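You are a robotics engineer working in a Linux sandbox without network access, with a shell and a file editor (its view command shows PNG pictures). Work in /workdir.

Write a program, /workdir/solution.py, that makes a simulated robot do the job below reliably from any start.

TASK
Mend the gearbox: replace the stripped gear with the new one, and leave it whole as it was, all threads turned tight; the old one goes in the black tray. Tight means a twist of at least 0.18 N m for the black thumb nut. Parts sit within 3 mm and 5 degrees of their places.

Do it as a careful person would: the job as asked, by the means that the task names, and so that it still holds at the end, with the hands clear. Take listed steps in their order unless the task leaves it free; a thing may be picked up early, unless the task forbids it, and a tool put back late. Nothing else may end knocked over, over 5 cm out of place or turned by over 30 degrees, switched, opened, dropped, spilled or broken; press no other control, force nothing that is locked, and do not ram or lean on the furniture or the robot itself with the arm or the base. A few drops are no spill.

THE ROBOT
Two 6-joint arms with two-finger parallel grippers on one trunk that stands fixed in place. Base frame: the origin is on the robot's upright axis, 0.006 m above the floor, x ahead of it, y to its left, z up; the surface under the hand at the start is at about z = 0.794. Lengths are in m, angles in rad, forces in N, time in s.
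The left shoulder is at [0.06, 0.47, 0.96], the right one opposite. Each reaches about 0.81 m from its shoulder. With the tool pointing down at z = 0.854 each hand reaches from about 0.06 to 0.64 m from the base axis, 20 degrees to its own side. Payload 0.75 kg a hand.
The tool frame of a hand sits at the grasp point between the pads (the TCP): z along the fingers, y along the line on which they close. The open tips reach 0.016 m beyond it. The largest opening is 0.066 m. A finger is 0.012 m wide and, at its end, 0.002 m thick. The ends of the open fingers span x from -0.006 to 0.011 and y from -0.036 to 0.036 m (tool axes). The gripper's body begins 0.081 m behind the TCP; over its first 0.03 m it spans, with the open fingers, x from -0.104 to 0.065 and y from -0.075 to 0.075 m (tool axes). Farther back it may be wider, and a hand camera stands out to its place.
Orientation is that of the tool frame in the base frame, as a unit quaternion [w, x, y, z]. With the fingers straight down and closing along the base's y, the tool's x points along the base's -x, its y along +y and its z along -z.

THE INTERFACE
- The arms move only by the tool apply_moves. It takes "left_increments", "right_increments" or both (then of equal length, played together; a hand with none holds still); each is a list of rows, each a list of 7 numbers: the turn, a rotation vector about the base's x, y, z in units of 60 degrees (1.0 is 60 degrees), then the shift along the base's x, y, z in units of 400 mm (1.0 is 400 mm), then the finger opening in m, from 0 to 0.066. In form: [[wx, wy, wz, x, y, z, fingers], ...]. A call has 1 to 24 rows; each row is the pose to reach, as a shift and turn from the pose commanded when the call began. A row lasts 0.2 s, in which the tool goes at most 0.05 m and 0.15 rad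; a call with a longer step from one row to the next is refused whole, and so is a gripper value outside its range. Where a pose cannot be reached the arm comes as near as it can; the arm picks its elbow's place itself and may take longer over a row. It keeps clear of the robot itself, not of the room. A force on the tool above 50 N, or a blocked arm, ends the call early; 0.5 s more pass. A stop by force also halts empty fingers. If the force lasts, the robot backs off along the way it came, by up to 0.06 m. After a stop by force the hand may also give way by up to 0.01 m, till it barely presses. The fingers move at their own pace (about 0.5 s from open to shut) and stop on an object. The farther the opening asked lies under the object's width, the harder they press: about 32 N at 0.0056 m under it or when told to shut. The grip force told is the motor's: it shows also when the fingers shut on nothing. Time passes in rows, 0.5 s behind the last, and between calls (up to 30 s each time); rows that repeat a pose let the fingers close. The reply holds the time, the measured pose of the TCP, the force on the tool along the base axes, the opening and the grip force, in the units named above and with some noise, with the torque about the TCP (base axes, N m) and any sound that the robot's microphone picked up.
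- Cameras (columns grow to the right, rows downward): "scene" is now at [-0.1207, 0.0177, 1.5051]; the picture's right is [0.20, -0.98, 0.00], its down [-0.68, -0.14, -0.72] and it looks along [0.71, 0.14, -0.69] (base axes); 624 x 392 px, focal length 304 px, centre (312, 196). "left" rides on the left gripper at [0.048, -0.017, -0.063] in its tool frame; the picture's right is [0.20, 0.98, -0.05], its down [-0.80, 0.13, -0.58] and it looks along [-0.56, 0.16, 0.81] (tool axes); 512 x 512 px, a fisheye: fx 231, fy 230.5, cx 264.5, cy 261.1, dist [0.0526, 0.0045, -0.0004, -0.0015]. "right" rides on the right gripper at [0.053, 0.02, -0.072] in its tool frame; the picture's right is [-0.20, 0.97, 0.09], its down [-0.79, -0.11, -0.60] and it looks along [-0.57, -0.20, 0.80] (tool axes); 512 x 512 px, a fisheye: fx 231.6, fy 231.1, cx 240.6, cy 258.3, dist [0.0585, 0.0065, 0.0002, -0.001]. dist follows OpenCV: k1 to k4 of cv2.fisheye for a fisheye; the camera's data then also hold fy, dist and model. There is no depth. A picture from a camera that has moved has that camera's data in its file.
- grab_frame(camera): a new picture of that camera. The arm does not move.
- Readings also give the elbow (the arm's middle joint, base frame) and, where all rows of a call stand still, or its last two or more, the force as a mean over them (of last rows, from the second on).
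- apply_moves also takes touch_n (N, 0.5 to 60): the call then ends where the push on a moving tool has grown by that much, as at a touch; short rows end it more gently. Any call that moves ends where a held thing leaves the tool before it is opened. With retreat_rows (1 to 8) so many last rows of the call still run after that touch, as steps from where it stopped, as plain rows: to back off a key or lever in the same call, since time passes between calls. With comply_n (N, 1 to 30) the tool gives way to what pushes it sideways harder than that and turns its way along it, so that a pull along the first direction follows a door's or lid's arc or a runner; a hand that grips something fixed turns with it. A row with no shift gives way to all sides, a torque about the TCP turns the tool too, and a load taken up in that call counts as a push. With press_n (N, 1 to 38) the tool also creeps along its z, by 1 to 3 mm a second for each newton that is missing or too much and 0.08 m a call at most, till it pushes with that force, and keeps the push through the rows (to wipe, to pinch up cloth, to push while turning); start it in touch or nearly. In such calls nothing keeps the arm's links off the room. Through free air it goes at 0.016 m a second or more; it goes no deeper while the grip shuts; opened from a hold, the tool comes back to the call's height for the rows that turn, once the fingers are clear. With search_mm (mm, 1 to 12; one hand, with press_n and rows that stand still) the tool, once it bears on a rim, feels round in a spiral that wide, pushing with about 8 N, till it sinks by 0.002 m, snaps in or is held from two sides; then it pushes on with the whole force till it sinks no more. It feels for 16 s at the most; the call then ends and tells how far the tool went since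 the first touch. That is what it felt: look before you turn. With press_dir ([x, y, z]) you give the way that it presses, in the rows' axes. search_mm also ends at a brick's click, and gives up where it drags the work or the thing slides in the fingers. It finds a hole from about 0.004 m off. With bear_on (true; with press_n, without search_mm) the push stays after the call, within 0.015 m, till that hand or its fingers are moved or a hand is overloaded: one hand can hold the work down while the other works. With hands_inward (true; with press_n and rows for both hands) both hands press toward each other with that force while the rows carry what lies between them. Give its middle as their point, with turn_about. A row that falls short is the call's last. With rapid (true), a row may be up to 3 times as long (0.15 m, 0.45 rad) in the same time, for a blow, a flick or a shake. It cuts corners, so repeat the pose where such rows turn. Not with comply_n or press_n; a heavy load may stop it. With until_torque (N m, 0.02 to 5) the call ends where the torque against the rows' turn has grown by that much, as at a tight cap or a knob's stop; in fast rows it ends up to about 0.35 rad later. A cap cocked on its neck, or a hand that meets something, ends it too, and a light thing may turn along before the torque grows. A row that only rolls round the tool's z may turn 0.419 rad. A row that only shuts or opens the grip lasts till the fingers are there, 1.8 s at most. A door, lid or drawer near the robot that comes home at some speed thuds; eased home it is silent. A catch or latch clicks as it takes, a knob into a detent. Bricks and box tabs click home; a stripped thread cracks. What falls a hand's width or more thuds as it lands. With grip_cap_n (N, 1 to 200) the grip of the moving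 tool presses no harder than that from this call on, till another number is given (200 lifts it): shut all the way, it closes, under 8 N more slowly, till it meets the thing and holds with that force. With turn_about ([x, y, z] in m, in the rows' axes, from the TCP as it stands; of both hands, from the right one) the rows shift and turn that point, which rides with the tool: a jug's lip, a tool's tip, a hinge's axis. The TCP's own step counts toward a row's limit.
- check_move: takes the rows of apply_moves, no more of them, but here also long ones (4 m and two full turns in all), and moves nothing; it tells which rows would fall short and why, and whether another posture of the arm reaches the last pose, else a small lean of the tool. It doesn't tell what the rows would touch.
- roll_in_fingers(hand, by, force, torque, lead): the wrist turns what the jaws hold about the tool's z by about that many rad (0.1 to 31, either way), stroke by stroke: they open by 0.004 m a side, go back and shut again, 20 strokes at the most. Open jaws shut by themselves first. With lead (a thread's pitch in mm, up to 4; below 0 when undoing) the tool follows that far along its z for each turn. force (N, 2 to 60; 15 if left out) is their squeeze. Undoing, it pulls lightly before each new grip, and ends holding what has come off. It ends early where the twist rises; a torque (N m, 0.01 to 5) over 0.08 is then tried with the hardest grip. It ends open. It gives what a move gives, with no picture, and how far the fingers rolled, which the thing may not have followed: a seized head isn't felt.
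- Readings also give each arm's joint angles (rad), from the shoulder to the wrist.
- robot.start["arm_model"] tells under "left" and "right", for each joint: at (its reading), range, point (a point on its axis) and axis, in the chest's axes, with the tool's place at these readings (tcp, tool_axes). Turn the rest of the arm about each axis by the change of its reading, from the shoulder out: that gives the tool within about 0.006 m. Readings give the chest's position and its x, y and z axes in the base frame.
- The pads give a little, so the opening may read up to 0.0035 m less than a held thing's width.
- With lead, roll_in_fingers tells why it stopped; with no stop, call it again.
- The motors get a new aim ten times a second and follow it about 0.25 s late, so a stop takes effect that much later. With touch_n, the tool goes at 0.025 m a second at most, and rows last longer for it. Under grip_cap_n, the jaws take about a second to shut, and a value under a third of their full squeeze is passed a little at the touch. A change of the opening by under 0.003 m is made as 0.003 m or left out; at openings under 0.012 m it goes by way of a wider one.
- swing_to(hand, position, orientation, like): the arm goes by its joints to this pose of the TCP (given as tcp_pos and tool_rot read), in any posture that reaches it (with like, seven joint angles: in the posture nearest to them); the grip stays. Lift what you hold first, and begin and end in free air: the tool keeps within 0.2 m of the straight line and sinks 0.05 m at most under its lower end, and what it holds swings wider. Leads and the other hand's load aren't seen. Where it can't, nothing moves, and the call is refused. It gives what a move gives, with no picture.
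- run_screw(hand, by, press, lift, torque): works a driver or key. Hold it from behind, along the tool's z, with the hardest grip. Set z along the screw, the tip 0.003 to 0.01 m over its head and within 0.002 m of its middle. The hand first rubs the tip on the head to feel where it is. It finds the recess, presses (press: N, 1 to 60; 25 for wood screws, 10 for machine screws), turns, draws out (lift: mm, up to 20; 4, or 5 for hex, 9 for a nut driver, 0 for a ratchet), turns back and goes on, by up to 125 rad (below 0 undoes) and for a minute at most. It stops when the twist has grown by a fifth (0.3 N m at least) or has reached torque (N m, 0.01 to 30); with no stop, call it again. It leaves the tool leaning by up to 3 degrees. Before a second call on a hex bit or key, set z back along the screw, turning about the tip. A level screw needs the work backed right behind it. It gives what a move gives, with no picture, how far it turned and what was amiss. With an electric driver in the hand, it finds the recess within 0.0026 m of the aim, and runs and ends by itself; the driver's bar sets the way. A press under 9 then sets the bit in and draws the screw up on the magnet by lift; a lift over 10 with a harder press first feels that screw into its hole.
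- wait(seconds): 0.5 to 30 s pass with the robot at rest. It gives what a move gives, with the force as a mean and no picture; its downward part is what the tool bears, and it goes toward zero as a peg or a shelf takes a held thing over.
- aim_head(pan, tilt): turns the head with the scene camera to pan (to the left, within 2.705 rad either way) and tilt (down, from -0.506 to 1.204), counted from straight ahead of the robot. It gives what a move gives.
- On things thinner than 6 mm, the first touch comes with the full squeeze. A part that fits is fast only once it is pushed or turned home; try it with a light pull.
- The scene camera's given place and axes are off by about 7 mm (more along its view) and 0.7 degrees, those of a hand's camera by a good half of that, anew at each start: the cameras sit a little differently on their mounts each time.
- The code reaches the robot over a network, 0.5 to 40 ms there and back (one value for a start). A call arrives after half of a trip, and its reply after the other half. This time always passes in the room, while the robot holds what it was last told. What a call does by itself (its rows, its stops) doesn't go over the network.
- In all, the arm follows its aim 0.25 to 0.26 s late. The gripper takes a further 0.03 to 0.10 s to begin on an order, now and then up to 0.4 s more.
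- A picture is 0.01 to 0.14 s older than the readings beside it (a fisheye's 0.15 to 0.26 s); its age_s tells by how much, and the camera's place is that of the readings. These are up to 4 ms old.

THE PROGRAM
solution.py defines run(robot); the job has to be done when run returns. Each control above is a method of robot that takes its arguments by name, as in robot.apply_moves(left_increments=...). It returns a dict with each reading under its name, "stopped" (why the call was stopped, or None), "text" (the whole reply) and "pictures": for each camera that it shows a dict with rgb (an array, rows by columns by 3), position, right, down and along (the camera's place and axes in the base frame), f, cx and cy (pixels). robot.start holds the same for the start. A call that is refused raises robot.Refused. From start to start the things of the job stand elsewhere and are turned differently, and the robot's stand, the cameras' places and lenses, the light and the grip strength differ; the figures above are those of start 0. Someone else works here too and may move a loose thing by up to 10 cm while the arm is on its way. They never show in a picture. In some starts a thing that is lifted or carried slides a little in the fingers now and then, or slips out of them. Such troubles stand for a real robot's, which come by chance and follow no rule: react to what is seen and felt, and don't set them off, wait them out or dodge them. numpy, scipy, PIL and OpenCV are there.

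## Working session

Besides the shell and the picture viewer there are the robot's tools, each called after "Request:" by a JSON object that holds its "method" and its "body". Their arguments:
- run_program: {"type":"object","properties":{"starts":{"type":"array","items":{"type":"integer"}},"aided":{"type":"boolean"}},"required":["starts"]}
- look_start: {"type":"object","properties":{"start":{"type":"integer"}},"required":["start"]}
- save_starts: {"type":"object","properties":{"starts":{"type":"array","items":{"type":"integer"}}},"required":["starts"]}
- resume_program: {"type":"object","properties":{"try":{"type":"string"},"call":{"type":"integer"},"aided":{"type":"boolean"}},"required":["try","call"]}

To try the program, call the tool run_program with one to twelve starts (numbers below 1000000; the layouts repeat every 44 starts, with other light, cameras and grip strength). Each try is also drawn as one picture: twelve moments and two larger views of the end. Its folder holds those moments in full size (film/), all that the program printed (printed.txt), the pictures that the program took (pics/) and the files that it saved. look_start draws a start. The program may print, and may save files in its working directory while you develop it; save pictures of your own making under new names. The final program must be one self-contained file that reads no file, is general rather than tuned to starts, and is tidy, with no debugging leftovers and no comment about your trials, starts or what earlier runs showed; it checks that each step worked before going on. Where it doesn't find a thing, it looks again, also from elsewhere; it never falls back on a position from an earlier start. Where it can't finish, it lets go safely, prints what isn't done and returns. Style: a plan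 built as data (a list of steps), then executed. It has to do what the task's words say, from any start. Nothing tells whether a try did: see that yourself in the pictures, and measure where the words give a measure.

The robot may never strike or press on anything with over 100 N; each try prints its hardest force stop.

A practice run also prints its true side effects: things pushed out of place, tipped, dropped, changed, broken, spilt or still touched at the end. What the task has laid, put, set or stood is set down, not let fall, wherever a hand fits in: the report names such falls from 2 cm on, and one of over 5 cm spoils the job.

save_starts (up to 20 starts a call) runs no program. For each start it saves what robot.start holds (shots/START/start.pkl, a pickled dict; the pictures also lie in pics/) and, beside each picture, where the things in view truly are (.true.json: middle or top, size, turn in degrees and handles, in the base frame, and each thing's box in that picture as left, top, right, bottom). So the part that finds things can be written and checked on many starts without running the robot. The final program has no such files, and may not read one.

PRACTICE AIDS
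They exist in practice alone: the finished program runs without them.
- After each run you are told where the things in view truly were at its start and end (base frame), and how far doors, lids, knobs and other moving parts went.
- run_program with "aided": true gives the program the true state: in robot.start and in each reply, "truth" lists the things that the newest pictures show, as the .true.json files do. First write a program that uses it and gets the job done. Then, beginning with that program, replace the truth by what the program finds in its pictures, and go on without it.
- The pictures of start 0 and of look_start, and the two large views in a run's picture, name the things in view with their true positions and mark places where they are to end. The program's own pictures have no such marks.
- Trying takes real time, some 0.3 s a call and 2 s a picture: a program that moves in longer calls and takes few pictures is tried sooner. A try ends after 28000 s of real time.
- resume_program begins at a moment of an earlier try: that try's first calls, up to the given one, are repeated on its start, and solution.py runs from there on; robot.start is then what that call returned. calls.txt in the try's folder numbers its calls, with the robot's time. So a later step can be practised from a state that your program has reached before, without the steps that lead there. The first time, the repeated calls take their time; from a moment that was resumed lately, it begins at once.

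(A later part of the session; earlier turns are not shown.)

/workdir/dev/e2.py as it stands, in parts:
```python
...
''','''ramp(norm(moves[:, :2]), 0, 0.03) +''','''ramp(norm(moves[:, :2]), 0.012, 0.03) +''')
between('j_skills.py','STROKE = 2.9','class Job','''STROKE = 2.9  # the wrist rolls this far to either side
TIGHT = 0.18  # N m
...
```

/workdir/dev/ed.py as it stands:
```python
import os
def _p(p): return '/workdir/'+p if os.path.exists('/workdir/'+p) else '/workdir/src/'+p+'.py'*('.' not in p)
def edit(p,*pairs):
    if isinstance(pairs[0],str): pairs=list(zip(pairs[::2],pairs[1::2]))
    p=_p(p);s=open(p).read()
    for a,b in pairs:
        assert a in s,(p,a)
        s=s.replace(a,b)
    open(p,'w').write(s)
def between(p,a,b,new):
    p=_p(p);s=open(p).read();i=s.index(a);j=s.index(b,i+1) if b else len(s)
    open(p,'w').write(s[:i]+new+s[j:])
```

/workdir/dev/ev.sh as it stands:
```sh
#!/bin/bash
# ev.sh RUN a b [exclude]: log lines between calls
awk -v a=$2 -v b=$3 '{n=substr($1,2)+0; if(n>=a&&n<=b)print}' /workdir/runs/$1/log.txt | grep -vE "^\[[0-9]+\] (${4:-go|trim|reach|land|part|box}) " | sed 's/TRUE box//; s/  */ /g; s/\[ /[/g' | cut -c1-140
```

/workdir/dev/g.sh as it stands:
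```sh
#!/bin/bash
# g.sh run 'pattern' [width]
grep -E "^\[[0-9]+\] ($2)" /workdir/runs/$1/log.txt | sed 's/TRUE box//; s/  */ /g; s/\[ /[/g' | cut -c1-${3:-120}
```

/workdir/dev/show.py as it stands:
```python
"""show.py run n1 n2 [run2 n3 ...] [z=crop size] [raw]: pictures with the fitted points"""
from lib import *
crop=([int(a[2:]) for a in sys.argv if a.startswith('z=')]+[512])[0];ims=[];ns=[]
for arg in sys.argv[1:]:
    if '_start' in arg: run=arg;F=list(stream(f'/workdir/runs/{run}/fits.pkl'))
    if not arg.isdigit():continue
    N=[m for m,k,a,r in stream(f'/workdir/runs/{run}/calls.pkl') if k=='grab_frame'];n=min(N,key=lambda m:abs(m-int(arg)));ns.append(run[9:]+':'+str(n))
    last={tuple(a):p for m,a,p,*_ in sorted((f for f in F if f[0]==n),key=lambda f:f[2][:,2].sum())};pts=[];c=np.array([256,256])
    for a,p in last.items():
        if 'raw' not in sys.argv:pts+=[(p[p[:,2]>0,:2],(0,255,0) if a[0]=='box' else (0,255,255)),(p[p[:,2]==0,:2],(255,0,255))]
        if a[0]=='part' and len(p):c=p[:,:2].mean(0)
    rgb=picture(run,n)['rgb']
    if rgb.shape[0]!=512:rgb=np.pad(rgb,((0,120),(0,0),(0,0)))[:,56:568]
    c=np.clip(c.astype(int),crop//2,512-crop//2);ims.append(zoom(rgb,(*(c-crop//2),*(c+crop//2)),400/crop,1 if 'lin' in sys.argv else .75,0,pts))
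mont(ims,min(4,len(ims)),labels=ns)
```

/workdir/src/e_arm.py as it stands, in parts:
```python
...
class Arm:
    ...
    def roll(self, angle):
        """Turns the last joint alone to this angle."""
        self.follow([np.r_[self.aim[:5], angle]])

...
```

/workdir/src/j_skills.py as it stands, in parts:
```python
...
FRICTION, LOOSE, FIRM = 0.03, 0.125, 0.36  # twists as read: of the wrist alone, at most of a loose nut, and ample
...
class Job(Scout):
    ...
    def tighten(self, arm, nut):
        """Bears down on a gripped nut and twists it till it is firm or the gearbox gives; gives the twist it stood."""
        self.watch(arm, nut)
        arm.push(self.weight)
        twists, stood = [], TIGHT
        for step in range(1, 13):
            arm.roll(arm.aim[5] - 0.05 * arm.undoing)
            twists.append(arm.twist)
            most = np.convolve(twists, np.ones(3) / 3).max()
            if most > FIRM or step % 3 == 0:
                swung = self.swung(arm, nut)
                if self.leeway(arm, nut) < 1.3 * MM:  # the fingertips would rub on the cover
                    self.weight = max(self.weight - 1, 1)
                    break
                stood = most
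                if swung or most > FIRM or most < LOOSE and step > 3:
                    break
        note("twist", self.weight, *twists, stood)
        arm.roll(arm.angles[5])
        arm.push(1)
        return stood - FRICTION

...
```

```bash
cd /workdir/dev; ./ev.sh 040_start230 880 1300 'go|trim|land|box|merits|part|look|reach|dragging|hold|down|seen|bite' | cut -c1-100; echo "037_start192 12" > resume.txt
```

```text
[882] nut 0.47 0.89 [-1.6 -0. 17.8] 2.26 0.0017
[888] nut 0.43 0.92 [-1.7 -0. 17.5] 1.93 -0.0007
[893] nut 0.24 0.87 [-1.7 0. 17.2] 1.48 -0.0447
[898] nut 0.26 0.92 [-1.4 0.2 16.5] 0.8 -0.11
[898] twist 4.5 0.15 0.21 0.2 0.21 0.22 0.26 0.22 0.25 0.16 0.23
[902] nut 0.03 0.95 [-1.6 0.2 16.7] 0.79 -0.0023
[917] nut 0.25 0.73 [0.3 -0. 21.3] 5.58 -0.0054
[923] nut 0.21 0.74 [-0.3 0. 20.5] 4.73 -0.039
[928] nut 0.17 0.68 [-0.4 0. 20.2] 4.34 -0.11
[928] twist 6.0 0.13 0.16 0.23 0.28 0.31 0.24 0.28
[932] nut 0.2 0.74 [-0.4 0.1 20.1] 4.35 -0.0028
[945] nut 0.05 0.79 [-1.2 0.1 22.3] 6.36 0.0006
[951] nut 0.04 0.63 [-1. -0. 20.8] 4.9 -0.0431
[956] nut 0.21 0.74 [-1.2 0. 18.8] 2.99 -0.0002
[961] nut 0.15 0.76 [-1.2 0.1 17.7] 1.9 -0.0414
[966] nut 0.37 0.74 [-1.2 0.2 17. ] 1.38 -0.11
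[966] twist 7 0.2 0.24 0.22 0.12 0.08 0.08 0.19 0.23 0.26 0.18 0.26 0.24 0.23
[970] nut -0.04 0.82 [-1.4 0.1 17.1] 1.11 -0.0021
[975] seated first nut [0.1 -0. 0. 1.5 1.9 0. ]
[976] CHECKPOINT 13 call 976 t 1124.5 cpu 11
[976] drag right 0.39 [0. 0. 3.1] [24.7 -53.4 0. 0. 0. 510.8]
[1006] dragged [0.7 0.2 0.2 0. 0. 21.1]
[1006] choice second nut right 0.48 [0. 0. 0.] [351.6 -173.2 848.1]
[1053] nut 3.93 0.97 [0.2 0.5 21.8] 9.66 -0.0088
[1064] nut 3.25 0.97 [0.4 0.1 19.1] 6.32 0.0019
[1076] nut 2.55 1.0 [1.9 0.1 20.3] 6.82 -0.0178
[1088] nut 1.65 0.97 [-1.3 0. 22.3] 7.93 -0.0105
[1124] nut 0.36 0.95 [0.1 -0.1 21.9] 6.3 -0.0074
[1155] nut -0.33 0.61 [0.1 -0.1 19. ] 3.03 -0.0089
[1161] nut -0.71 0.56 [-0.1 -0.1 18.8] 2.78 -0.0006
[1166] nut -0.13 0.73 [0. -0. 17.9] 1.87 -0.0277
[1171] nut -0.21 0.71 [0.1 0. 17.5] 1.47 -0.11
[1171] twist 7 0.11 0.13 0.14 0.22 0.25 0.27 0.2 0.24 0.23 0.25
[1175] nut -0.28 0.72 [0. 0. 17.5] 1.49 -0.0062
[1186] nut -0.33 0.95 [0.2 0.1 20.2] 4.22 -0.0095
[1192] nut -0.57 0.81 [-0.2 0.1 18.1] 2.09 0.0024
[1197] nut -0.81 0.92 [0. 0.2 16.3] 0.29 -0.0013
[1197] twist 6.0 0.02 0.02 0.14 0.23 0.28 0.24 0.06
[1201] nut -1.02 0.81 [-0.1 0.3 16.4] 0.42 0.0001
[1216] nut -0.33 0.97 [1. 0.3 20.3] 4.31 -0.0774
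[1222] nut -1.08 0.92 [0.5 0.2 18.3] 2.27 -0.0056
[1227] nut -1.18 0.95 [0.2 0.2 16.8] 0.82 -0.0012
[1227] twist 5.0 0.1 0.21 0.2 0.23 0.18 0.15 0.17
[1231] nut -1.28 0.94 [0.2 0.1 16.8] 0.78 0.0015
[1241] nut -0.06 0.93 [0.5 0.2 20. ] 3.96 -0.004
[1247] nut 0.05 0.97 [0.3 0.1 18.4] 2.41 0.0001
[1252] nut -0.69 0.81 [0.1 0.1 17.6] 1.56 -0.0042
[1257] nut -1.01 0.89 [-0.1 0.1 17.3] 1.34 -0.0988
[1257] twist 6.5 0.15 0.1 0.13 0.1 0.19 0.25 0.26 0.27 0.23 0.26
[1261] nut -1.0 0.89 [0. 0.1 17.3] 1.26 -0.0035
[1266] seated second nut [0.1 0.3 -0.6 -0.4 2. 0. ]
[1267] CHECKPOINT 14 call 1267 t 1422.4 cpu 27
[1267] drag right 1.21 [0.2 -0. 3.1] [22.2 91.9 0. 0. 0. 423.2]
[1297] dragged [0.7 -3. -0.1 0. 0. -5.7]
[1298] CHECKPOINT 15 call 1298 t 1458.5 cpu 29
```

Request:
{"method": "run_program", "body": {"starts": [196,197,198,199,200,201,202,203,204,205,206,207]}}

```text
start 196: the program ran to its end; ended at 1221 s after 1040 calls; force stops 0; side effects: none; picture: runs/041_start196/film.png
truly, at the start (base frame, m): gearbox middle [0.416, -0.011, 0.835], turned -122.0 degrees; blue gear middle [0.441, 0.019, 0.828], turned -122.0 degrees; new gear middle [0.461, 0.185, 0.818], turned 71.0 degrees; green gear middle [0.411, -0.03, 0.843], turned -122.0 degrees; orange pusher rod middle [0.378, -0.054, 0.846], turned -122.0 degrees; red gearbox cover middle [0.416, -0.011, 0.855], turned -122.0 degrees; black thumb nut middle [0.433, 0.055, 0.866], turned -95.0 degrees; black thumb nut middle [0.4, -0.073, 0.865], turned -122.0 degrees; stripped gear middle [0.426, -0.006, 0.835], turned -122.0 degrees; black tray top [0.447, -0.233, 0.809], turned -115.0 degrees; black tray middle [0.447, -0.233, 0.816], turned -115.0 degrees; white spares tray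 middle [0.438, 0.192, 0.809], turned -95.0 degrees; dart magazine middle [0.691, -0.195, 0.819], turned -100.0 degrees; gearbox leaflet middle [0.476, 0.519, 0.937], turned -92.0 degrees
truly, at the end (base frame, m): gearbox middle [0.41, -0.009, 0.835], turned -133.0 degrees; blue gear middle [0.441, 0.015, 0.828], turned -133.0 degrees; new gear middle [0.422, -0.005, 0.835], turned 56.0 degrees; green gear middle [0.402, -0.027, 0.843], turned -127.0 degrees; orange pusher rod middle [0.365, -0.043, 0.846], turned -133.0 degrees; red gearbox cover middle [0.41, -0.008, 0.855], turned -133.0 degrees; black thumb nut middle [0.441, 0.052, 0.865], turned 156.0 degrees; black thumb nut middle [0.382, -0.066, 0.865], turned 67.0 degrees; stripped gear middle [0.443, -0.235, 0.818], turned -140.0 degrees; black tray top [0.447, -0.233, 0.809], turned -115.0 degrees; gearbox leaflet middle [0.476, 0.519, 0.937], turned -92.0 degrees
truly, parts that move: charger start button slides from 0 (shut) to 2 (open) mm: -0 at the start, -0 to -0 on the way, -0 at the end; charge current dial turns from 0 (shut) to 250 (open) degrees: 219.6 at the start, 219.6 to 219.6 on the way, 219.6 at the end; magazine follower slides from 0 (shut) to 71 (open) mm: -0 at the start, -0 to -0 on the way, -0 at the end; upper feed lip turns from 0 (shut) to 10 (open) degrees: -0 at the start, -0 to -0 on the way, -0 at the end; left flywheel turns from 0 (shut) to 360 (open) degrees: 0 at the start, 0 to 0 on the way, 0 at the end; rev button slides from 0 (shut) to 2 (open) mm: -0 at the start, -0 to -0 on the way, -0 at the end; right flywheel turns from 0 (shut) to 360 (open) degrees: 0 at the start, 0 to 0 on the way, 0 at the end; battery type switch slides from 0 (shut) to 6 (open) mm: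 0 at the start, 0 to 0 on the way, 0 at the end
DONE

start 197: the program ran to its end; ended at 1465 s after 1232 calls; force stops 0; side effects: none; picture: runs/041_start197/film.png
truly, at the start (base frame, m): gearbox middle [0.374, 0.091, 0.82], turned -106.0 degrees; blue gear middle [0.39, 0.125, 0.813], turned -106.0 degrees; new gear middle [0.457, -0.097, 0.803], turned 78.0 degrees; green gear middle [0.375, 0.072, 0.827], turned -106.0 degrees; orange pusher rod middle [0.351, 0.041, 0.83], turned -106.0 degrees; red gearbox cover middle [0.374, 0.091, 0.839], turned -106.0 degrees; black thumb nut middle [0.373, 0.156, 0.85], turned -175.0 degrees; black thumb nut middle [0.376, 0.03, 0.849], turned 24.0 degrees; stripped gear middle [0.382, 0.098, 0.82], turned -106.0 degrees; black tray top [0.41, 0.282, 0.795], turned -18.0 degrees; white spares tray middle [0.459, -0.081, 0.796], turned -81.0 degrees; black tray middle [0.41, 0.282, 0.803], turned -18.0 degrees; dart magazine middle [0.701, -0.03, 0.805], turned -93.0 degrees
truly, at the end (base frame, m): gearbox middle [0.37, 0.082, 0.82], turned -108.0 degrees; blue gear middle [0.387, 0.116, 0.813], turned -107.0 degrees; new gear middle [0.379, 0.09, 0.82], turned 91.0 degrees; green gear middle [0.37, 0.064, 0.827], turned -122.0 degrees; orange pusher rod middle [0.345, 0.034, 0.83], turned -106.0 degrees; red gearbox cover middle [0.37, 0.082, 0.839], turned -108.0 degrees; black thumb nut middle [0.372, 0.147, 0.848], turned -35.0 degrees; black thumb nut middle [0.37, 0.021, 0.848], turned -153.0 degrees; stripped gear middle [0.406, 0.283, 0.804], turned 177.0 degrees; black tray top [0.41, 0.282, 0.795], turned -18.0 degrees; gearbox leaflet middle [0.42, 0.596, 0.924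], turned -87.0 degrees; black tray middle [0.41, 0.282, 0.803], turned -18.0 degrees
truly, parts that move: charge current dial turns from 0 (shut) to 250 (open) degrees: 34.9 at the start, 34.9 to 34.9 on the way, 34.9 at the end; upper feed lip turns from 0 (shut) to 10 (open) degrees: -0 at the start, -0 to -0 on the way, -0 at the end; charger start button slides from 0 (shut) to 2 (open) mm: -0 at the start, -0 to -0 on the way, -0 at the end; magazine follower slides from 0 (shut) to 68 (open) mm: -0 at the start, -0 to -0 on the way, -0 at the end; left flywheel turns from 0 (shut) to 360 (open) degrees: 0 at the start, 0 to 0 on the way, 0 at the end; rev button slides from 0 (shut) to 2 (open) mm: -0 at the start, -0 to -0 on the way, -0 at the end; right flywheel turns from 0 (shut) to 360 (open) degrees: 0 at the start, 0 to 0 on the way, 0 at the end
DONE

start 198: the program ran to its end; ended at 1265 s after 1099 calls; force stops 0; side effects: none; picture: runs/041_start198/film.png
truly, at the start (base frame, m): gearbox middle [0.44, 0.049, 0.825], turned -83.0 degrees; blue gear middle [0.442, 0.085, 0.819], turned -83.0 degrees; new gear middle [0.461, -0.141, 0.81], turned 157.0 degrees; orange pusher rod middle [0.438, -0.003, 0.835], turned -83.0 degrees; red gearbox cover middle [0.44, 0.049, 0.844], turned -83.0 degrees; black thumb nut middle [0.416, 0.106, 0.852], turned -83.0 degrees; black thumb nut middle [0.465, -0.004, 0.853], turned -45.0 degrees; stripped gear middle [0.445, 0.059, 0.825], turned -83.0 degrees; black tray top [0.387, 0.27, 0.801], turned -79.0 degrees; white spares tray middle [0.458, -0.158, 0.802], turned -75.0 degrees; black tray middle [0.387, 0.27, 0.809], turned -79.0 degrees; dart magazine middle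 [0.708, -0.084, 0.812], turned -96.0 degrees
truly, at the end (base frame, m): gearbox middle [0.429, 0.058, 0.825], turned -83.0 degrees; blue gear middle [0.43, 0.094, 0.819], turned -83.0 degrees; new gear middle [0.433, 0.068, 0.825], turned 148.0 degrees; green gear middle [0.437, 0.042, 0.832], turned -74.0 degrees; orange pusher rod middle [0.426, 0.006, 0.835], turned -83.0 degrees; red gearbox cover middle [0.429, 0.058, 0.844], turned -83.0 degrees; black thumb nut middle [0.404, 0.115, 0.852], turned -4.0 degrees; black thumb nut middle [0.454, 0.005, 0.852], turned 167.0 degrees; stripped gear middle [0.383, 0.274, 0.81], turned -79.0 degrees; black tray top [0.387, 0.27, 0.801], turned -79.0 degrees; gearbox leaflet middle [0.438, 0.631, 0.93], turned -95.0 degrees; black tray middle [0.387, 0.27, 0.809], turned -79.0 degrees
truly, parts that move: upper feed lip turns from 0 (shut) to 10 (open) degrees: -0 at the start, -0 to -0 on the way, -0 at the end; charge current dial turns from 0 (shut) to 250 (open) degrees: 50 at the start, 50 to 50 on the way, 50 at the end; magazine follower slides from 0 (shut) to 69 (open) mm: -0 at the start, -0 to -0 on the way, -0 at the end; charger start button slides from 0 (shut) to 2 (open) mm: -0 at the start, -0 to -0 on the way, -0 at the end; left flywheel turns from 0 (shut) to 360 (open) degrees: 0 at the start, 0 to 0 on the way, 0 at the end; right flywheel turns from 0 (shut) to 360 (open) degrees: 0 at the start, 0 to 0 on the way, 0 at the end; rev button slides from 0 (shut) to 2 (open) mm: -0 at the start, -0 to -0 on the way, -0 at the end
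DONE

start 199: the program ran to its end; ended at 1535 s after 1296 calls; force stops 0; side effects: none; picture: runs/041_start199/film.png
truly, at the start (base frame, m): gearbox middle [0.397, 0.023, 0.839], turned -84.0 degrees; blue gear middle [0.399, 0.061, 0.832], turned -84.0 degrees; new gear middle [0.365, 0.211, 0.822], turned 7.0 degrees; green gear middle [0.405, 0.006, 0.846], turned -84.0 degrees; orange pusher rod middle [0.393, -0.033, 0.849], turned -84.0 degrees; red gearbox cover middle [0.397, 0.023, 0.858], turned -84.0 degrees; black thumb nut middle [0.372, 0.085, 0.869], turned -117.0 degrees; black thumb nut middle [0.422, -0.035, 0.87], turned -150.0 degrees; stripped gear middle [0.402, 0.034, 0.839], turned -84.0 degrees; black tray top [0.441, -0.152, 0.813], turned -96.0 degrees; white spares tray middle [0.372, 0.203, 0.814], turned -106.0 degrees; black tray middle [0.441, -0.152, 0.82], turned -96.0 degrees; gearbox leaflet middle [0.43, 0.528, 0.942], turned -95.0 degrees; yellow pack main plug middle [0.678, 0.313, 0.816], turned 69.0 degrees; charge current dial middle [0.718, 0.147, 0.844], turned to 109.7 degrees (shut 0.0, open 250.0); marker pen middle [0.606, 0.499, 0.822], turned -80.0 degrees
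truly, at the end (base frame, m): gearbox middle [0.382, 0.028, 0.839], turned -85.0 degrees; blue gear middle [0.385, 0.067, 0.832], turned -88.0 degrees; new gear middle [0.387, 0.039, 0.839], turned 69.0 degrees; green gear middle [0.39, 0.011, 0.846], turned -76.0 degrees; orange pusher rod middle [0.378, -0.029, 0.849], turned -85.0 degrees; red gearbox cover middle [0.382, 0.028, 0.858], turned -85.0 degrees; black thumb nut middle [0.357, 0.09, 0.868], turned 47.0 degrees; black thumb nut middle [0.406, -0.03, 0.868], turned 41.0 degrees; stripped gear middle [0.438, -0.155, 0.822], turned -127.0 degrees; black tray top [0.441, -0.152, 0.813], turned -96.0 degrees; gearbox leaflet middle [0.43, 0.528, 0.942], turned -95.0 degrees
truly, parts that move: charge current dial turns from 0 (shut) to 250 (open) degrees: 109.7 at the start, 109.7 to 109.7 on the way, 109.7 at the end; charger start button slides from 0 (shut) to 2 (open) mm: -0 at the start, -0 to -0 on the way, -0 at the end; magazine follower slides from 0 (shut) to 69 (open) mm: -0 at the start, -0 to -0 on the way, -0 at the end; upper feed lip turns from 0 (shut) to 10 (open) degrees: -0 at the start, -0 to -0 on the way, -0 at the end; left flywheel turns from 0 (shut) to 360 (open) degrees: 0 at the start, 0 to 0 on the way, 0 at the end; right flywheel turns from 0 (shut) to 360 (open) degrees: 0 at the start, 0 to 0 on the way, 0 at the end; rev button slides from 0 (shut) to 2 (open) mm: -0 at the start, -0 to -0 on the way, -0 at the end
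DONE

start 200: the program ran to its end; ended at 1468 s after 1239 calls; force stops 0; side effects: none; picture: runs/041_start200/film.png
truly, at the start (base frame, m): gearbox middle [0.428, 0.012, 0.83], turned -74.0 degrees; blue gear middle [0.423, 0.049, 0.823], turned -74.0 degrees; new gear middle [0.439, 0.168, 0.814], turned -48.0 degrees; green gear middle [0.438, -0.003, 0.837], turned -74.0 degrees; orange pusher rod middle [0.434, -0.042, 0.84], turned -74.0 degrees; red gearbox cover middle [0.428, 0.012, 0.849], turned -74.0 degrees; black thumb nut middle [0.393, 0.066, 0.858], turned 70.0 degrees; black thumb nut middle [0.462, -0.038, 0.858], turned -74.0 degrees; stripped gear middle [0.431, 0.023, 0.83], turned -74.0 degrees; black tray top [0.415, -0.208, 0.805], turned -71.0 degrees; black tray middle [0.415, -0.208, 0.813], turned -71.0 degrees; white spares tray middle [0.453, 0.183, 0.806], turned -103.0 degrees; dart magazine middle [0.696, -0.176, 0.815], turned -100.0 degrees
truly, at the end (base frame, m): gearbox middle [0.415, 0.0, 0.83], turned -74.0 degrees; blue gear middle [0.411, 0.037, 0.823], turned -74.0 degrees; new gear middle [0.418, 0.011, 0.83], turned 120.0 degrees; green gear middle [0.426, -0.015, 0.837], turned -110.0 degrees; orange pusher rod middle [0.422, -0.054, 0.84], turned -75.0 degrees; red gearbox cover middle [0.415, 0.0, 0.849], turned -74.0 degrees; black thumb nut middle [0.381, 0.054, 0.858], turned -105.0 degrees; black thumb nut middle [0.449, -0.05, 0.858], turned 175.0 degrees; stripped gear middle [0.412, -0.208, 0.814], turned 48.0 degrees; black tray top [0.414, -0.208, 0.805], turned -71.0 degrees; gearbox leaflet middle [0.466, 0.466, 0.934], turned -96.0 degrees
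truly, parts that move: charge current dial turns from 0 (shut) to 250 (open) degrees: 191.3 at the start, 191.3 to 191.3 on the way, 191.3 at the end; charger start button slides from 0 (shut) to 2 (open) mm: -0 at the start, -0 to -0 on the way, -0 at the end; left flywheel turns from 0 (shut) to 360 (open) degrees: 0 at the start, 0 to 0 on the way, 0 at the end; magazine follower slides from 0 (shut) to 64 (open) mm: -0 at the start, -0 to -0 on the way, -0 at the end; upper feed lip turns from 0 (shut) to 10 (open) degrees: -0 at the start, -0 to -0 on the way, -0 at the end; rev button slides from 0 (shut) to 2 (open) mm: -0 at the start, -0 to -0 on the way, -0 at the end; right flywheel turns from 0 (shut) to 360 (open) degrees: 0 at the start, 0 to 0 on the way, 0 at the end
DONE

start 201: the program ran to its end; ended at 1316 s after 1154 calls; force stops 0; side effects: none; picture: runs/041_start201/film.png
truly, at the start (base frame, m): gearbox middle [0.366, 0.102, 0.838], turned -64.0 degrees; blue gear middle [0.354, 0.14, 0.831], turned -64.0 degrees; new gear middle [0.446, -0.102, 0.821], turned -173.0 degrees; green gear middle [0.379, 0.089, 0.845], turned -64.0 degrees; orange pusher rod middle [0.382, 0.048, 0.849], turned -64.0 degrees; red gearbox cover middle [0.366, 0.102, 0.858], turned -64.0 degrees; black thumb nut middle [0.32, 0.152, 0.868], turned 39.0 degrees; black thumb nut middle [0.41, 0.056, 0.868], turned -99.0 degrees; stripped gear middle [0.367, 0.114, 0.838], turned -64.0 degrees; black tray top [0.347, 0.284, 0.812], turned -118.0 degrees; black tray middle [0.347, 0.284, 0.819], turned -118.0 degrees; white spares tray middle [0.446, -0.122, 0.812], turned -93.0 degrees; yellow pack main plug middle [0.617,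 0.444, 0.815], turned 75.0 degrees; gearbox leaflet middle [0.353, 0.669, 0.94], turned -86.0 degrees; marker pen middle [0.525, 0.622, 0.819], turned -74.0 degrees; yellow pack black wire middle [0.67, 0.421, 0.816]
truly, at the end (base frame, m): gearbox middle [0.357, 0.11, 0.838], turned -64.0 degrees; blue gear middle [0.346, 0.148, 0.831], turned -64.0 degrees; new gear middle [0.358, 0.122, 0.838], turned -118.0 degrees; green gear middle [0.371, 0.096, 0.845], turned -63.0 degrees; orange pusher rod middle [0.373, 0.055, 0.849], turned -64.0 degrees; red gearbox cover middle [0.357, 0.11, 0.858], turned -65.0 degrees; black thumb nut middle [0.312, 0.16, 0.868], turned 123.0 degrees; black thumb nut middle [0.401, 0.063, 0.868], turned 19.0 degrees; stripped gear middle [0.343, 0.288, 0.821], turned -34.0 degrees; black tray top [0.347, 0.284, 0.812], turned -118.0 degrees; gearbox leaflet middle [0.353, 0.669, 0.94], turned -86.0 degrees; black tray middle [0.347, 0.284, 0.819], turned -118.0 degrees
truly, parts that move: upper feed lip turns from 0 (shut) to 10 (open) degrees: -0 at the start, -0 to -0 on the way, -0 at the end; charge current dial turns from 0 (shut) to 250 (open) degrees: 50 at the start, 50 to 50 on the way, 50 at the end; charger start button slides from 0 (shut) to 2 (open) mm: -0 at the start, -0 to -0 on the way, -0 at the end; magazine follower slides from 0 (shut) to 65 (open) mm: -0 at the start, -0 to -0 on the way, -0 at the end; left flywheel turns from 0 (shut) to 360 (open) degrees: 0 at the start, 0 to 0 on the way, 0 at the end; right flywheel turns from 0 (shut) to 360 (open) degrees: 0 at the start, 0 to 0 on the way, 0 at the end; rev button slides from 0 (shut) to 2 (open) mm: -0 at the start, -0 to -0 on the way, -0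 at the end; battery type switch slides from 0 (shut) to 6 (open) mm: 0 at the start, 0 to 0 on the way, 0 at the end
DONE

start 202: the program ran to its end; ended at 1571 s after 1276 calls; force stops 0; side effects: none; picture: runs/041_start202/film.png
truly, at the start (base frame, m): gearbox middle [0.401, 0.038, 0.826], turned -82.0 degrees; blue gear middle [0.402, 0.078, 0.819], turned -82.0 degrees; new gear middle [0.416, 0.337, 0.808], turned 172.0 degrees; green gear middle [0.409, 0.021, 0.833], turned -82.0 degrees; orange pusher rod middle [0.399, -0.019, 0.837], turned -82.0 degrees; red gearbox cover middle [0.401, 0.038, 0.846], turned -82.0 degrees; black thumb nut middle [0.373, 0.101, 0.857], turned -44.0 degrees; black thumb nut middle [0.428, -0.02, 0.857], turned 130.0 degrees; stripped gear middle [0.406, 0.049, 0.826], turned -82.0 degrees; black tray top [0.549, -0.051, 0.801], turned -138.0 degrees; black tray middle [0.549, -0.051, 0.809], turned -138.0 degrees; white spares tray middle [0.44, 0.338, 0.8], turned -87.0 degrees; dart magazine middle [0.709, -0.039, 0.81], turned -92.0 degrees
truly, at the end (base frame, m): gearbox middle [0.377, 0.02, 0.826], turned -89.0 degrees; blue gear middle [0.383, 0.058, 0.819], turned -89.0 degrees; new gear middle [0.383, 0.03, 0.826], turned -38.0 degrees; green gear middle [0.384, 0.002, 0.833], turned 170.0 degrees; orange pusher rod middle [0.369, -0.04, 0.837], turned -89.0 degrees; red gearbox cover middle [0.377, 0.02, 0.846], turned -89.0 degrees; black thumb nut middle [0.356, 0.085, 0.856], turned 116.0 degrees; black thumb nut middle [0.398, -0.042, 0.856], turned 45.0 degrees; stripped gear middle [0.554, -0.054, 0.811], turned 163.0 degrees; black tray top [0.549, -0.051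, 0.801], turned -137.0 degrees; gearbox leaflet middle [0.381, 0.633, 0.928], turned -87.0 degrees; white spares tray middle [0.44, 0.338, 0.8], turned -87.0 degrees
truly, parts that move: charge current dial turns from 0 (shut) to 250 (open) degrees: 58.4 at the start, 58.4 to 58.4 on the way, 58.4 at the end; upper feed lip turns from 0 (shut) to 10 (open) degrees: -0 at the start, -0 to -0 on the way, -0 at the end; charger start button slides from 0 (shut) to 2 (open) mm: -0 at the start, -0 to -0 on the way, -0 at the end; left flywheel turns from 0 (shut) to 360 (open) degrees: 0 at the start, 0 to 0 on the way, 0 at the end; right flywheel turns from 0 (shut) to 360 (open) degrees: 0 at the start, 0 to 0 on the way, 0 at the end; rev button slides from 0 (shut) to 2 (open) mm: -0 at the start, -0 to -0 on the way, -0 at the end; magazine follower slides from 0 (shut) to 70 (open) mm: -0 at the start, -0 to -0 on the way, -0 at the end
put back the cover: stopped in row 14 (left hand): the held thing left the tool; the commanded pose is now the measured one
DONE

start 203: the program ran to its end; ended at 1384 s after 1245 calls; force stops 0; side effects: none; picture: runs/041_start203/film.png
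truly, at the start (base frame, m): gearbox middle [0.419, 0.047, 0.827], turned -49.0 degrees; blue gear middle [0.4, 0.077, 0.821], turned -49.0 degrees; new gear middle [0.436, 0.218, 0.811], turned 124.0 degrees; green gear middle [0.434, 0.039, 0.834], turned -49.0 degrees; orange pusher rod middle [0.447, 0.003, 0.837], turned -49.0 degrees; red gearbox cover middle [0.419, 0.047, 0.845], turned -49.0 degrees; black thumb nut middle [0.367, 0.08, 0.854], turned 148.0 degrees; black thumb nut middle [0.469, 0.017, 0.854], turned -49.0 degrees; stripped gear middle [0.417, 0.058, 0.827], turned -49.0 degrees; black tray top [0.435, -0.146, 0.803], turned -51.0 degrees; black tray middle [0.435, -0.146, 0.811], turned -51.0 degrees; white spares tray middle [0.443, 0.197, 0.804], turned -96.0 degrees
truly, at the end (base frame, m): gearbox middle [0.408, 0.049, 0.827], turned -47.0 degrees; blue gear middle [0.388, 0.079, 0.821], turned -49.0 degrees; new gear middle [0.406, 0.06, 0.827], turned -135.0 degrees; green gear middle [0.424, 0.041, 0.834], turned -33.0 degrees; orange pusher rod middle [0.437, 0.005, 0.837], turned -46.0 degrees; red gearbox cover middle [0.408, 0.049, 0.845], turned -47.0 degrees; black thumb nut middle [0.355, 0.081, 0.854], turned -53.0 degrees; black thumb nut middle [0.459, 0.021, 0.854], turned -97.0 degrees; stripped gear middle [0.432, -0.147, 0.812], turned -10.0 degrees; black tray top [0.435, -0.146, 0.803], turned -51.0 degrees; gearbox leaflet middle [0.427, 0.548, 0.932], turned -94.0 degrees
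truly, parts that move: upper feed lip turns from 0 (shut) to 10 (open) degrees: -0 at the start, -0 to -0 on the way, -0 at the end; charge current dial turns from 0 (shut) to 250 (open) degrees: 114.9 at the start, 114.9 to 114.9 on the way, 114.9 at the end; charger start button slides from 0 (shut) to 2 (open) mm: -0 at the start, -0 to -0 on the way, -0 at the end; magazine follower slides from 0 (shut) to 64 (open) mm: -0 at the start, -0 to -0 on the way, -0 at the end; left flywheel turns from 0 (shut) to 360 (open) degrees: 0 at the start, 0 to 0 on the way, 0 at the end; rev button slides from 0 (shut) to 2 (open) mm: -0 at the start, -0 to -0 on the way, -0 at the end; right flywheel turns from 0 (shut) to 360 (open) degrees: 0 at the start, 0 to 0 on the way, 0 at the end
DONE

start 204: the program ran to its end; ended at 1386 s after 1147 calls; force stops 0; side effects: none; picture: runs/041_start204/film.png
truly, at the start (base frame, m): gearbox middle [0.38, 0.018, 0.829], turned -79.0 degrees; blue gear middle [0.378, 0.056, 0.822], turned -79.0 degrees; new gear middle [0.383, -0.171, 0.812], turned -102.0 degrees; green gear middle [0.389, 0.001, 0.836], turned -79.0 degrees; orange pusher rod middle [0.38, -0.039, 0.84], turned -79.0 degrees; red gearbox cover middle [0.38, 0.018, 0.849], turned -79.0 degrees; black thumb nut middle [0.349, 0.078, 0.859], turned -79.0 degrees; black thumb nut middle [0.41, -0.038, 0.859], turned 178.0 degrees; stripped gear middle [0.384, 0.029, 0.829], turned -79.0 degrees; black tray top [0.421, 0.193, 0.803], turned -3.0 degrees; white spares tray middle [0.385, -0.149, 0.804], turned -84.0 degrees; black tray middle [0.421, 0.193, 0.81], turned -3.0 degrees; dart magazine middle [0.655, -0.121, 0.812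], turned -92.0 degrees; charge current dial middle [0.66, 0.178, 0.834], turned to 133.7 degrees (shut 0.0, open 250.0); yellow pack main plug middle [0.604, 0.339, 0.806], turned 75.0 degrees; balance charger middle [0.679, 0.178, 0.816], turned -89.0 degrees
truly, at the end (base frame, m): gearbox middle [0.37, 0.018, 0.829], turned -82.0 degrees; blue gear middle [0.371, 0.057, 0.822], turned -82.0 degrees; new gear middle [0.375, 0.029, 0.829], turned -63.0 degrees; green gear middle [0.379, 0.001, 0.836], turned -4.0 degrees; orange pusher rod middle [0.368, -0.039, 0.84], turned -82.0 degrees; red gearbox cover middle [0.37, 0.018, 0.849], turned -83.0 degrees; black thumb nut middle [0.343, 0.079, 0.859], turned -117.0 degrees; black thumb nut middle [0.397, -0.04, 0.859], turned 110.0 degrees; stripped gear middle [0.417, 0.198, 0.812], turned -119.0 degrees; black tray top [0.421, 0.193, 0.803], turned -3.0 degrees; gearbox leaflet middle [0.329, 0.568, 0.932], turned -87.0 degrees
truly, parts that move: charge current dial turns from 0 (shut) to 250 (open) degrees: 133.7 at the start, 133.7 to 133.7 on the way, 133.7 at the end; upper feed lip turns from 0 (shut) to 10 (open) degrees: -0 at the start, -0 to -0 on the way, -0 at the end; charger start button slides from 0 (shut) to 2 (open) mm: -0 at the start, -0 to -0 on the way, -0 at the end; magazine follower slides from 0 (shut) to 62 (open) mm: -0 at the start, -0 to -0 on the way, -0 at the end; left flywheel turns from 0 (shut) to 360 (open) degrees: 0 at the start, 0 to 0 on the way, 0 at the end; rev button slides from 0 (shut) to 2 (open) mm: -0 at the start, -0 to -0 on the way, -0 at the end; right flywheel turns from 0 (shut) to 360 (open) degrees: 0 at the start, 0 to 0 on the way, 0 at the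 end
DONE

start 205: the program ran to its end; ended at 1383 s after 1245 calls; force stops 0; side effects: none; picture: runs/041_start205/film.png
truly, at the start (base frame, m): gearbox middle [0.42, 0.119, 0.819], turned -84.0 degrees; blue gear middle [0.422, 0.157, 0.813], turned -84.0 degrees; new gear middle [0.478, -0.05, 0.803], turned -54.0 degrees; green gear middle [0.428, 0.102, 0.826], turned -84.0 degrees; orange pusher rod middle [0.417, 0.065, 0.83], turned -84.0 degrees; red gearbox cover middle [0.42, 0.119, 0.839], turned -84.0 degrees; black thumb nut middle [0.396, 0.179, 0.85], turned -146.0 degrees; black thumb nut middle [0.445, 0.063, 0.849], turned 89.0 degrees; stripped gear middle [0.425, 0.13, 0.82], turned -84.0 degrees; black tray top [0.403, 0.296, 0.794], turned -63.0 degrees; white spares tray middle [0.473, -0.041, 0.795], turned -85.0 degrees; black tray middle [0.403, 0.296, 0.802], turned -63.0 degrees; dart magazine middle [0.727, -0.008, 0.805], turned -92.0 degrees
truly, at the end (base frame, m): gearbox middle [0.417, 0.118, 0.819], turned -85.0 degrees; blue gear middle [0.42, 0.155, 0.813], turned -85.0 degrees; new gear middle [0.423, 0.129, 0.82], turned 55.0 degrees; green gear middle [0.425, 0.101, 0.826], turned -88.0 degrees; orange pusher rod middle [0.412, 0.064, 0.83], turned -85.0 degrees; red gearbox cover middle [0.417, 0.118, 0.839], turned -85.0 degrees; black thumb nut middle [0.394, 0.179, 0.848], turned 164.0 degrees; black thumb nut middle [0.441, 0.061, 0.848], turned -137.0 degrees; stripped gear middle [0.397, 0.301, 0.803], turned -80.0 degrees; black tray top [0.403, 0.296, 0.794], turned -63.0 degrees; black tray middle [0.403, 0.296, 0.802], turned -63.0 degrees
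truly, parts that move: upper feed lip turns from 0 (shut) to 10 (open) degrees: -0 at the start, -0 to -0 on the way, -0 at the end; charge current dial turns from 0 (shut) to 250 (open) degrees: 212.2 at the start, 212.2 to 212.2 on the way, 212.2 at the end; charger start button slides from 0 (shut) to 2 (open) mm: -0 at the start, -0 to -0 on the way, -0 at the end; magazine follower slides from 0 (shut) to 71 (open) mm: -0 at the start, -0 to -0 on the way, -0 at the end; left flywheel turns from 0 (shut) to 360 (open) degrees: 0 at the start, 0 to 0 on the way, 0 at the end; rev button slides from 0 (shut) to 2 (open) mm: -0 at the start, -0 to -0 on the way, -0 at the end; right flywheel turns from 0 (shut) to 360 (open) degrees: 0 at the start, 0 to 0 on the way, 0 at the end
align the rod: the rod is not to be seen in its seat
DONE

start 206: the program ran to its end; ended at 1583 s after 1327 calls; force stops 0; side effects: none; picture: runs/041_start206/film.png
truly, at the start (base frame, m): gearbox middle [0.447, -0.013, 0.828], turned -74.0 degrees; blue gear middle [0.443, 0.025, 0.821], turned -74.0 degrees; new gear middle [0.429, -0.216, 0.811], turned -25.0 degrees; green gear middle [0.458, -0.029, 0.835], turned -74.0 degrees; orange pusher rod middle [0.454, -0.069, 0.839], turned -74.0 degrees; red gearbox cover middle [0.447, -0.013, 0.847], turned -74.0 degrees; black thumb nut middle [0.412, 0.043, 0.857], turned -74.0 degrees; black thumb nut middle [0.482, -0.066, 0.857], turned -74.0 degrees; stripped gear middle [0.45, -0.002, 0.828], turned -74.0 degrees; black tray top [0.426, 0.17, 0.802], turned -122.0 degrees; white spares tray middle [0.423, -0.199, 0.803], turned -116.0 degrees; black tray middle [0.426, 0.17, 0.809],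 turned -122.0 degrees
truly, at the end (base frame, m): gearbox middle [0.429, -0.012, 0.828], turned -74.0 degrees; blue gear middle [0.424, 0.026, 0.821], turned -74.0 degrees; new gear middle [0.431, -0.001, 0.828], turned -134.0 degrees; green gear middle [0.439, -0.028, 0.835], turned 104.0 degrees; orange pusher rod middle [0.434, -0.067, 0.839], turned -74.0 degrees; red gearbox cover middle [0.429, -0.013, 0.847], turned -74.0 degrees; black thumb nut middle [0.393, 0.044, 0.857], turned -49.0 degrees; black thumb nut middle [0.463, -0.065, 0.857], turned 22.0 degrees; stripped gear middle [0.423, 0.174, 0.811], turned 27.0 degrees; black tray top [0.426, 0.17, 0.802], turned -122.0 degrees; gearbox leaflet middle [0.466, 0.556, 0.931], turned -88.0 degrees
truly, parts that move: upper feed lip turns from 0 (shut) to 10 (open) degrees: -0 at the start, -0 to -0 on the way, -0 at the end; charge current dial turns from 0 (shut) to 250 (open) degrees: 198.7 at the start, 198.7 to 198.7 on the way, 198.7 at the end; charger start button slides from 0 (shut) to 2 (open) mm: -0 at the start, -0 to -0 on the way, -0 at the end; magazine follower slides from 0 (shut) to 70 (open) mm: -0 at the start, -0 to -0 on the way, -0 at the end; left flywheel turns from 0 (shut) to 360 (open) degrees: 0 at the start, 0 to 0 on the way, 0 at the end; right flywheel turns from 0 (shut) to 360 (open) degrees: 0 at the start, 0 to 0 on the way, 0 at the end; rev button slides from 0 (shut) to 2 (open) mm: -0 at the start, -0 to -0 on the way, -0 at the end
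DONE

start 207: the program ran to its end; ended at 1289 s after 1085 calls; force stops 0; side effects: none; picture: runs/041_start207/film.png
truly, at the start (base frame, m): gearbox middle [0.317, -0.035, 0.824], turned -95.0 degrees; blue gear middle [0.328, 0.004, 0.817], turned -95.0 degrees; new gear middle [0.374, 0.166, 0.806], turned -58.0 degrees; green gear middle [0.322, -0.055, 0.832], turned -95.0 degrees; orange pusher rod middle [0.302, -0.092, 0.835], turned -95.0 degrees; red gearbox cover middle [0.317, -0.035, 0.845], turned -95.0 degrees; black thumb nut middle [0.304, 0.034, 0.856], turned -81.0 degrees; black thumb nut middle [0.331, -0.1, 0.855], turned -95.0 degrees; stripped gear middle [0.325, -0.025, 0.824], turned -95.0 degrees; black tray top [0.48, -0.169, 0.799], turned -53.0 degrees; white spares tray middle [0.368, 0.184, 0.798], turned -76.0 degrees; black tray middle [0.48, -0.169, 0.806], turned -53.0 degrees; gearbox leaflet middle [0.335, 0.465, 0.925], turned -88.0 degrees; charge current dial middle [0.664, 0.109, 0.828], turned to 214.4 degrees (shut 0.0, open 250.0); yellow pack main plug middle [0.614, 0.272, 0.8], turned 73.0 degrees; balance charger middle [0.683, 0.108, 0.81], turned -91.0 degrees
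truly, at the end (base frame, m): gearbox middle [0.314, -0.036, 0.824], turned -96.0 degrees; blue gear middle [0.325, 0.003, 0.817], turned -96.0 degrees; new gear middle [0.322, -0.026, 0.824], turned 105.0 degrees; green gear middle [0.319, -0.056, 0.832], turned 158.0 degrees; orange pusher rod middle [0.298, -0.095, 0.835], turned -96.0 degrees; red gearbox cover middle [0.314, -0.036, 0.845], turned -96.0 degrees; black thumb nut middle [0.301, 0.033, 0.855], turned 5.0 degrees; black thumb nut middle [0.328, -0.101, 0.855], turned -162.0 degrees; stripped gear middle [0.48, -0.169, 0.808], turned -113.0 degrees; black tray top [0.48, -0.169, 0.799], turned -53.0 degrees; gearbox leaflet middle [0.335, 0.465, 0.925], turned -88.0 degrees
truly, parts that move: charge current dial turns from 0 (shut) to 250 (open) degrees: 214.4 at the start, 214.4 to 214.4 on the way, 214.4 at the end; magazine follower slides from 0 (shut) to 67 (open) mm: -0 at the start, -0 to -0 on the way, -0 at the end; upper feed lip turns from 0 (shut) to 10 (open) degrees: -0 at the start, -0 to -0 on the way, -0 at the end; left flywheel turns from 0 (shut) to 360 (open) degrees: 0 at the start, 0 to 0 on the way, 0 at the end; right flywheel turns from 0 (shut) to 360 (open) degrees: 0 at the start, 0 to 0 on the way, 0 at the end; rev button slides from 0 (shut) to 2 (open) mm: -0 at the start, -0 to -0 on the way, -0 at the end; charger start button slides from 0 (shut) to 2 (open) mm: -0 at the start, -0 to -0 on the way, -0 at the end
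DONE
```

```bash
cd /workdir; cp -r src src_bak13; cd runs; for r in 041_*; do echo "${r: -3}: crack $(grep -E '^\[[0-9]+\] (crack|CHECKPOINT 2 )' $r/log.txt | awk '$2=="crack"{printf "%.0f ",$3*100} $2!="crack"{printf "| "}') tw $(grep -E '^\[[0-9]+\] (twist|CHECKPOINT 13 )' $r/log.txt | awk '$2=="twist"{printf "w%.0f:%.0f ",$3,$NF*100} $2!="twist"{printf "| "}')"; done; ls 041_start207 041_start207/film; cat ../start0/pics/000_scene.json | head -c 600
```

```text
196: crack -2 | -9  tw w4:37 w4:42 | w4:36 w4:41 
197: crack -1 | -4  tw w3:34 w3:32 | w3:31 w2:29 
198: crack -10 | -3  tw w3:37 w3:46 | w3:36 w3:46 
199: crack 3 | -3  tw w4:33 w6:33 | w6:34 w7:35 
200: crack -5 | -10  tw w3:40 w3:50 | w3:40 w3:48 
201: crack -6 | -3  tw w3:36 w3:42 | w3:39 w3:33 
202: crack -2 | -2  tw w3:6 w3:36 w3:40 | w3:35 w3:40 
203: crack 0 | -5  tw w3:34 w3:29 | w3:33 w2:28 
204: crack -5 | -4  tw w3:33 w3:30 | w3:36 w3:33 
205: crack -2 | 0  tw w4:30 w6:31 | w6:36 w5:28 
206: crack -6 | -12  tw w3:36 w3:37 | w3:36 w3:37 
207: crack -2 | -4  tw w3:40 w2:31 | w2:34 w2:38 
041_start207:
calls.pkl
calls.txt
ck1.pkl
ck10.pkl
ck11.pkl
ck12.pkl
ck13.pkl
ck14.pkl
ck15.pkl
ck16.pkl
ck17.pkl
ck2.pkl
ck3.pkl
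ck4.pkl
ck5.pkl
ck6.pkl
ck7.pkl
ck8.pkl
ck9.pkl
film
film.png
fits.pkl
log.txt
pics
printed.txt
solution.py
states.pkl

041_start207/film:
00_0s.png
01_35s.png
02_90s.png
03_133s.png
04_211s.png
05_297s.png
06_453s.png
07_624s.png
08_769s.png
09_902s.png
10_1110s.png
11_1289s.png
{"position": [-0.1207, 0.0177, 1.5051], "right": [0.2, -0.9798, 0.0], "down": [-0.6782, -0.1385, -0.7217], "along": [0.7072, 0.1444, -0.6922], "f": 304.0, "cx": 312.0, "cy": 196.0, "age_s": 0.04}
```

View /workdir/runs/041_start202/film.png

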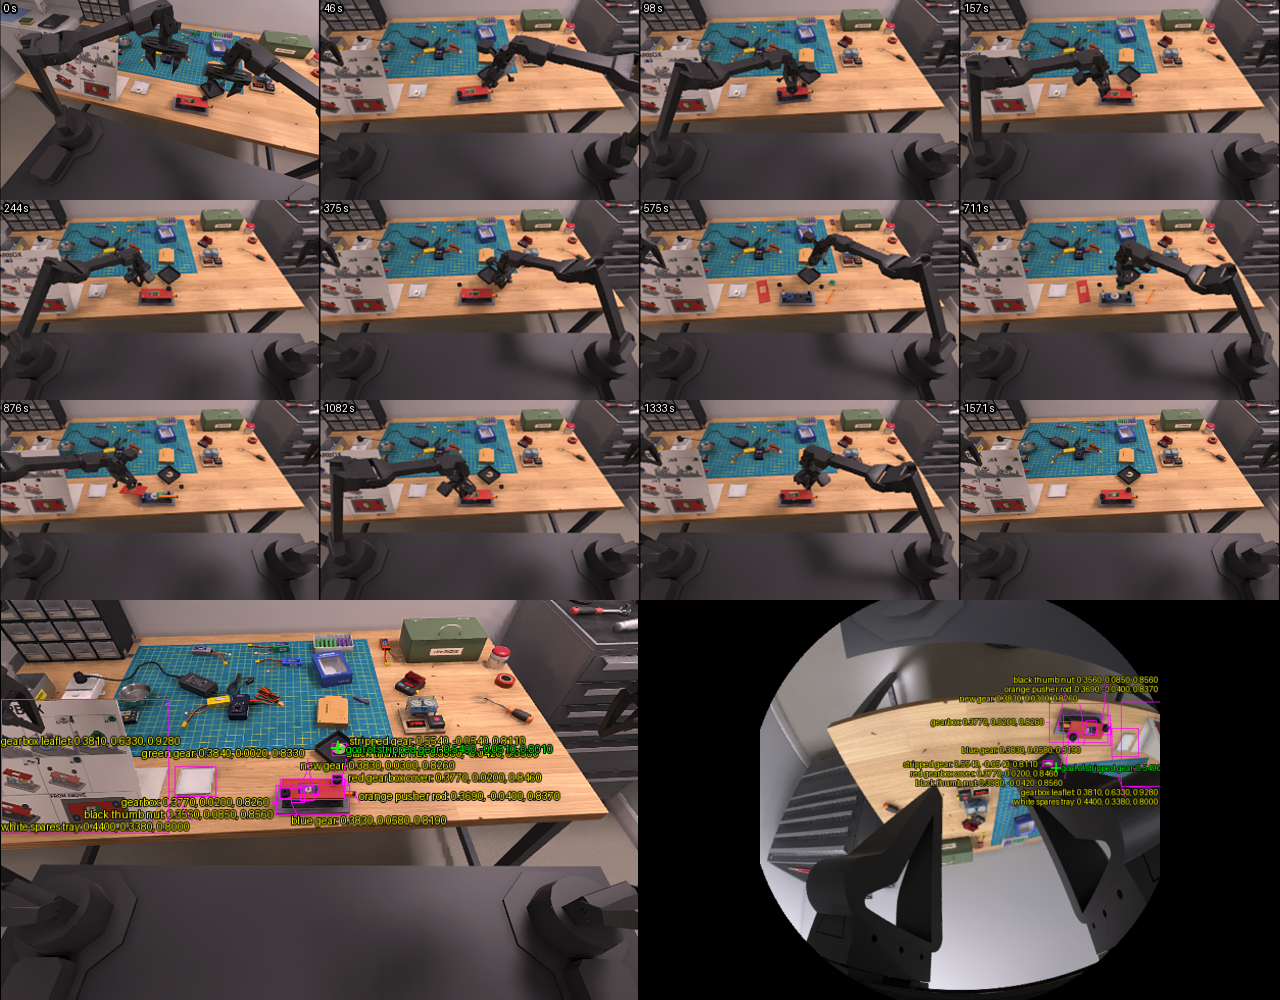

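```bash
cd /workdir/dev; python3 - <<'E'
from ed import *
edit('j_skills','''            arm.roll(arm.aim[5] - 0.05 * arm.undoing)
''','''            arm.roll(arm.aim[5] - (0.05 if arm.twist < FIRM else 0.02) * arm.undoing)
''')
E
n=$(./g.sh 041_start205 MISHAP | tr -d '[' | cut -d']' -f1); ./ev.sh 041_start205 $((n-30)) $((n+25)) 'go|trim|land|box|merits|reach' | cut -c1-110; python3 show.py 041_start205 $n $((n+6)) z=300;  ./g.sh 041_start202 'MISHAP|on_seat|inspect|retrieve|letgo'
```

```text
[567] look True
[567] part rod 97 0.98 [-0.5 -0.2 -0.1 -1.6 -2.9 -2.9 64.3]
[567] align [53.3 -9.9 34.8]
[571] look True
[571] part rod 123 0.94 [0.2 0.1 -0.1 -2.3 -4.3 -0.7 25.9]
[571] part rod 121 0.95 [0.2 0.1 -0.1 -2.3 -3.9 -0.9 27.2]
[571] part rod 120 0.94 [0.2 0.1 -0.1 -2.3 -3.8 -1. 27.9]
[577] look True
[577] part rod 135 0.95 [0.1 0.1 -0.2 -2.8 -2.3 1.6 39. ]
[577] part rod 135 0.95 [0.2 0.1 -0.2 -2.8 -2.2 1.6 39.1]
[577] part rod 135 0.94 [0.2 0.1 -0.2 -2.9 -2.2 1.5 39.4]
[586] blocked
[591] look True
[591] part rod 129 0.91 [3.3 2.6 0. -6.7 0. 58.2 301.7]
[591] part rod 132 0.92 [3.4 2.6 0. -6.4 -1.1 58.6 299.2]
[591] part rod 129 0.92 [3.4 2.6 0. -5.6 0.3 58.1 303.3]
[591] part rod 127 0.94 [3.3 2.7 -0.9 -35.5 11.7 61.9 291.2]
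[591] MISHAP the rod is not to be seen in its seat
[597] part rod 70 0.93 [3.7 2. 0.1 -3.7 3. 46.6 216.7]
[597] part rod 70 0.93 [10.5 2. 0.1 -3.7 3.5 46.8 216. ]
[597] part rod 70 0.93 [-3.2 2. 0.1 -3.7 2.2 46.3 216.5]
[597] part rod 71 0.66 [4.6 1.3 0.1 -2. -2.8 41.7 239.8]
[597] on_seat rod 0.73
[603] look True
[603] part rod 100 0.93 [-0.7 0.6 0. -2.8 -0.4 10.7 221.3]
[603] part rod 100 0.93 [-0.7 0.6 0. -2.8 -0.3 10.7 221.1]
[603] part rod 100 0.93 [-0.7 0.6 0. -2.8 -0.4 10.6 221.5]
[603] part rod 101 0.94 [-0.7 0.6 -0.2 -19.8 3.7 12.7 214.3]
[603] align [58.4 -8.6 35.2]
[607] look True
[607] part rod 112 0.96 [0.5 0. -0. -4.5 0.2 2. 312.2]
[607] part rod 112 0.96 [0.5 0. -0. -4.5 0.2 2. 312.3]
[607] part rod 112 0.96 [0.5 0. -0. -4.5 0.1 2. 312.3]
[607] part rod 114 0.97 [0.5 0. -0.3 -29.9 -0.6 1.9 299.8]
[610] look True
[610] part rod 153 0.88 [0.7 0.1 -0. -5.6 1.7 5.5 284.4]
[610] part rod 153 0.88 [0.7 0.1 -0. -5.6 1.6 5.5 284.4]
[610] part rod 153 0.88 [0.7 0.1 0. -4.2 1.9 5.2 286.2]
[610] part rod 151 0.93 [0.6 0.1 -0.6 -46.9 7.8 6.4 267.5]
[626] MISHAP stopped in row 14 (left hand): the held thing left the tool; the commanded pose is now the measured one
[627] letgo cover 0.0 False [414.2 111.8 896.9]
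[631] on_seat cover 0.0
[649] inspect cover 0.99 [427. 141.8 824.7] 20.91
[649] retrieve cover -0.0 left 2.55 [np.float64(0.36), np.float64(0.0)] [440.8 197.4 796.2]
[705] inspect cover 0.97 [437.5 202.3 796. ] 0.5
[709] on_seat rod 0.95
```

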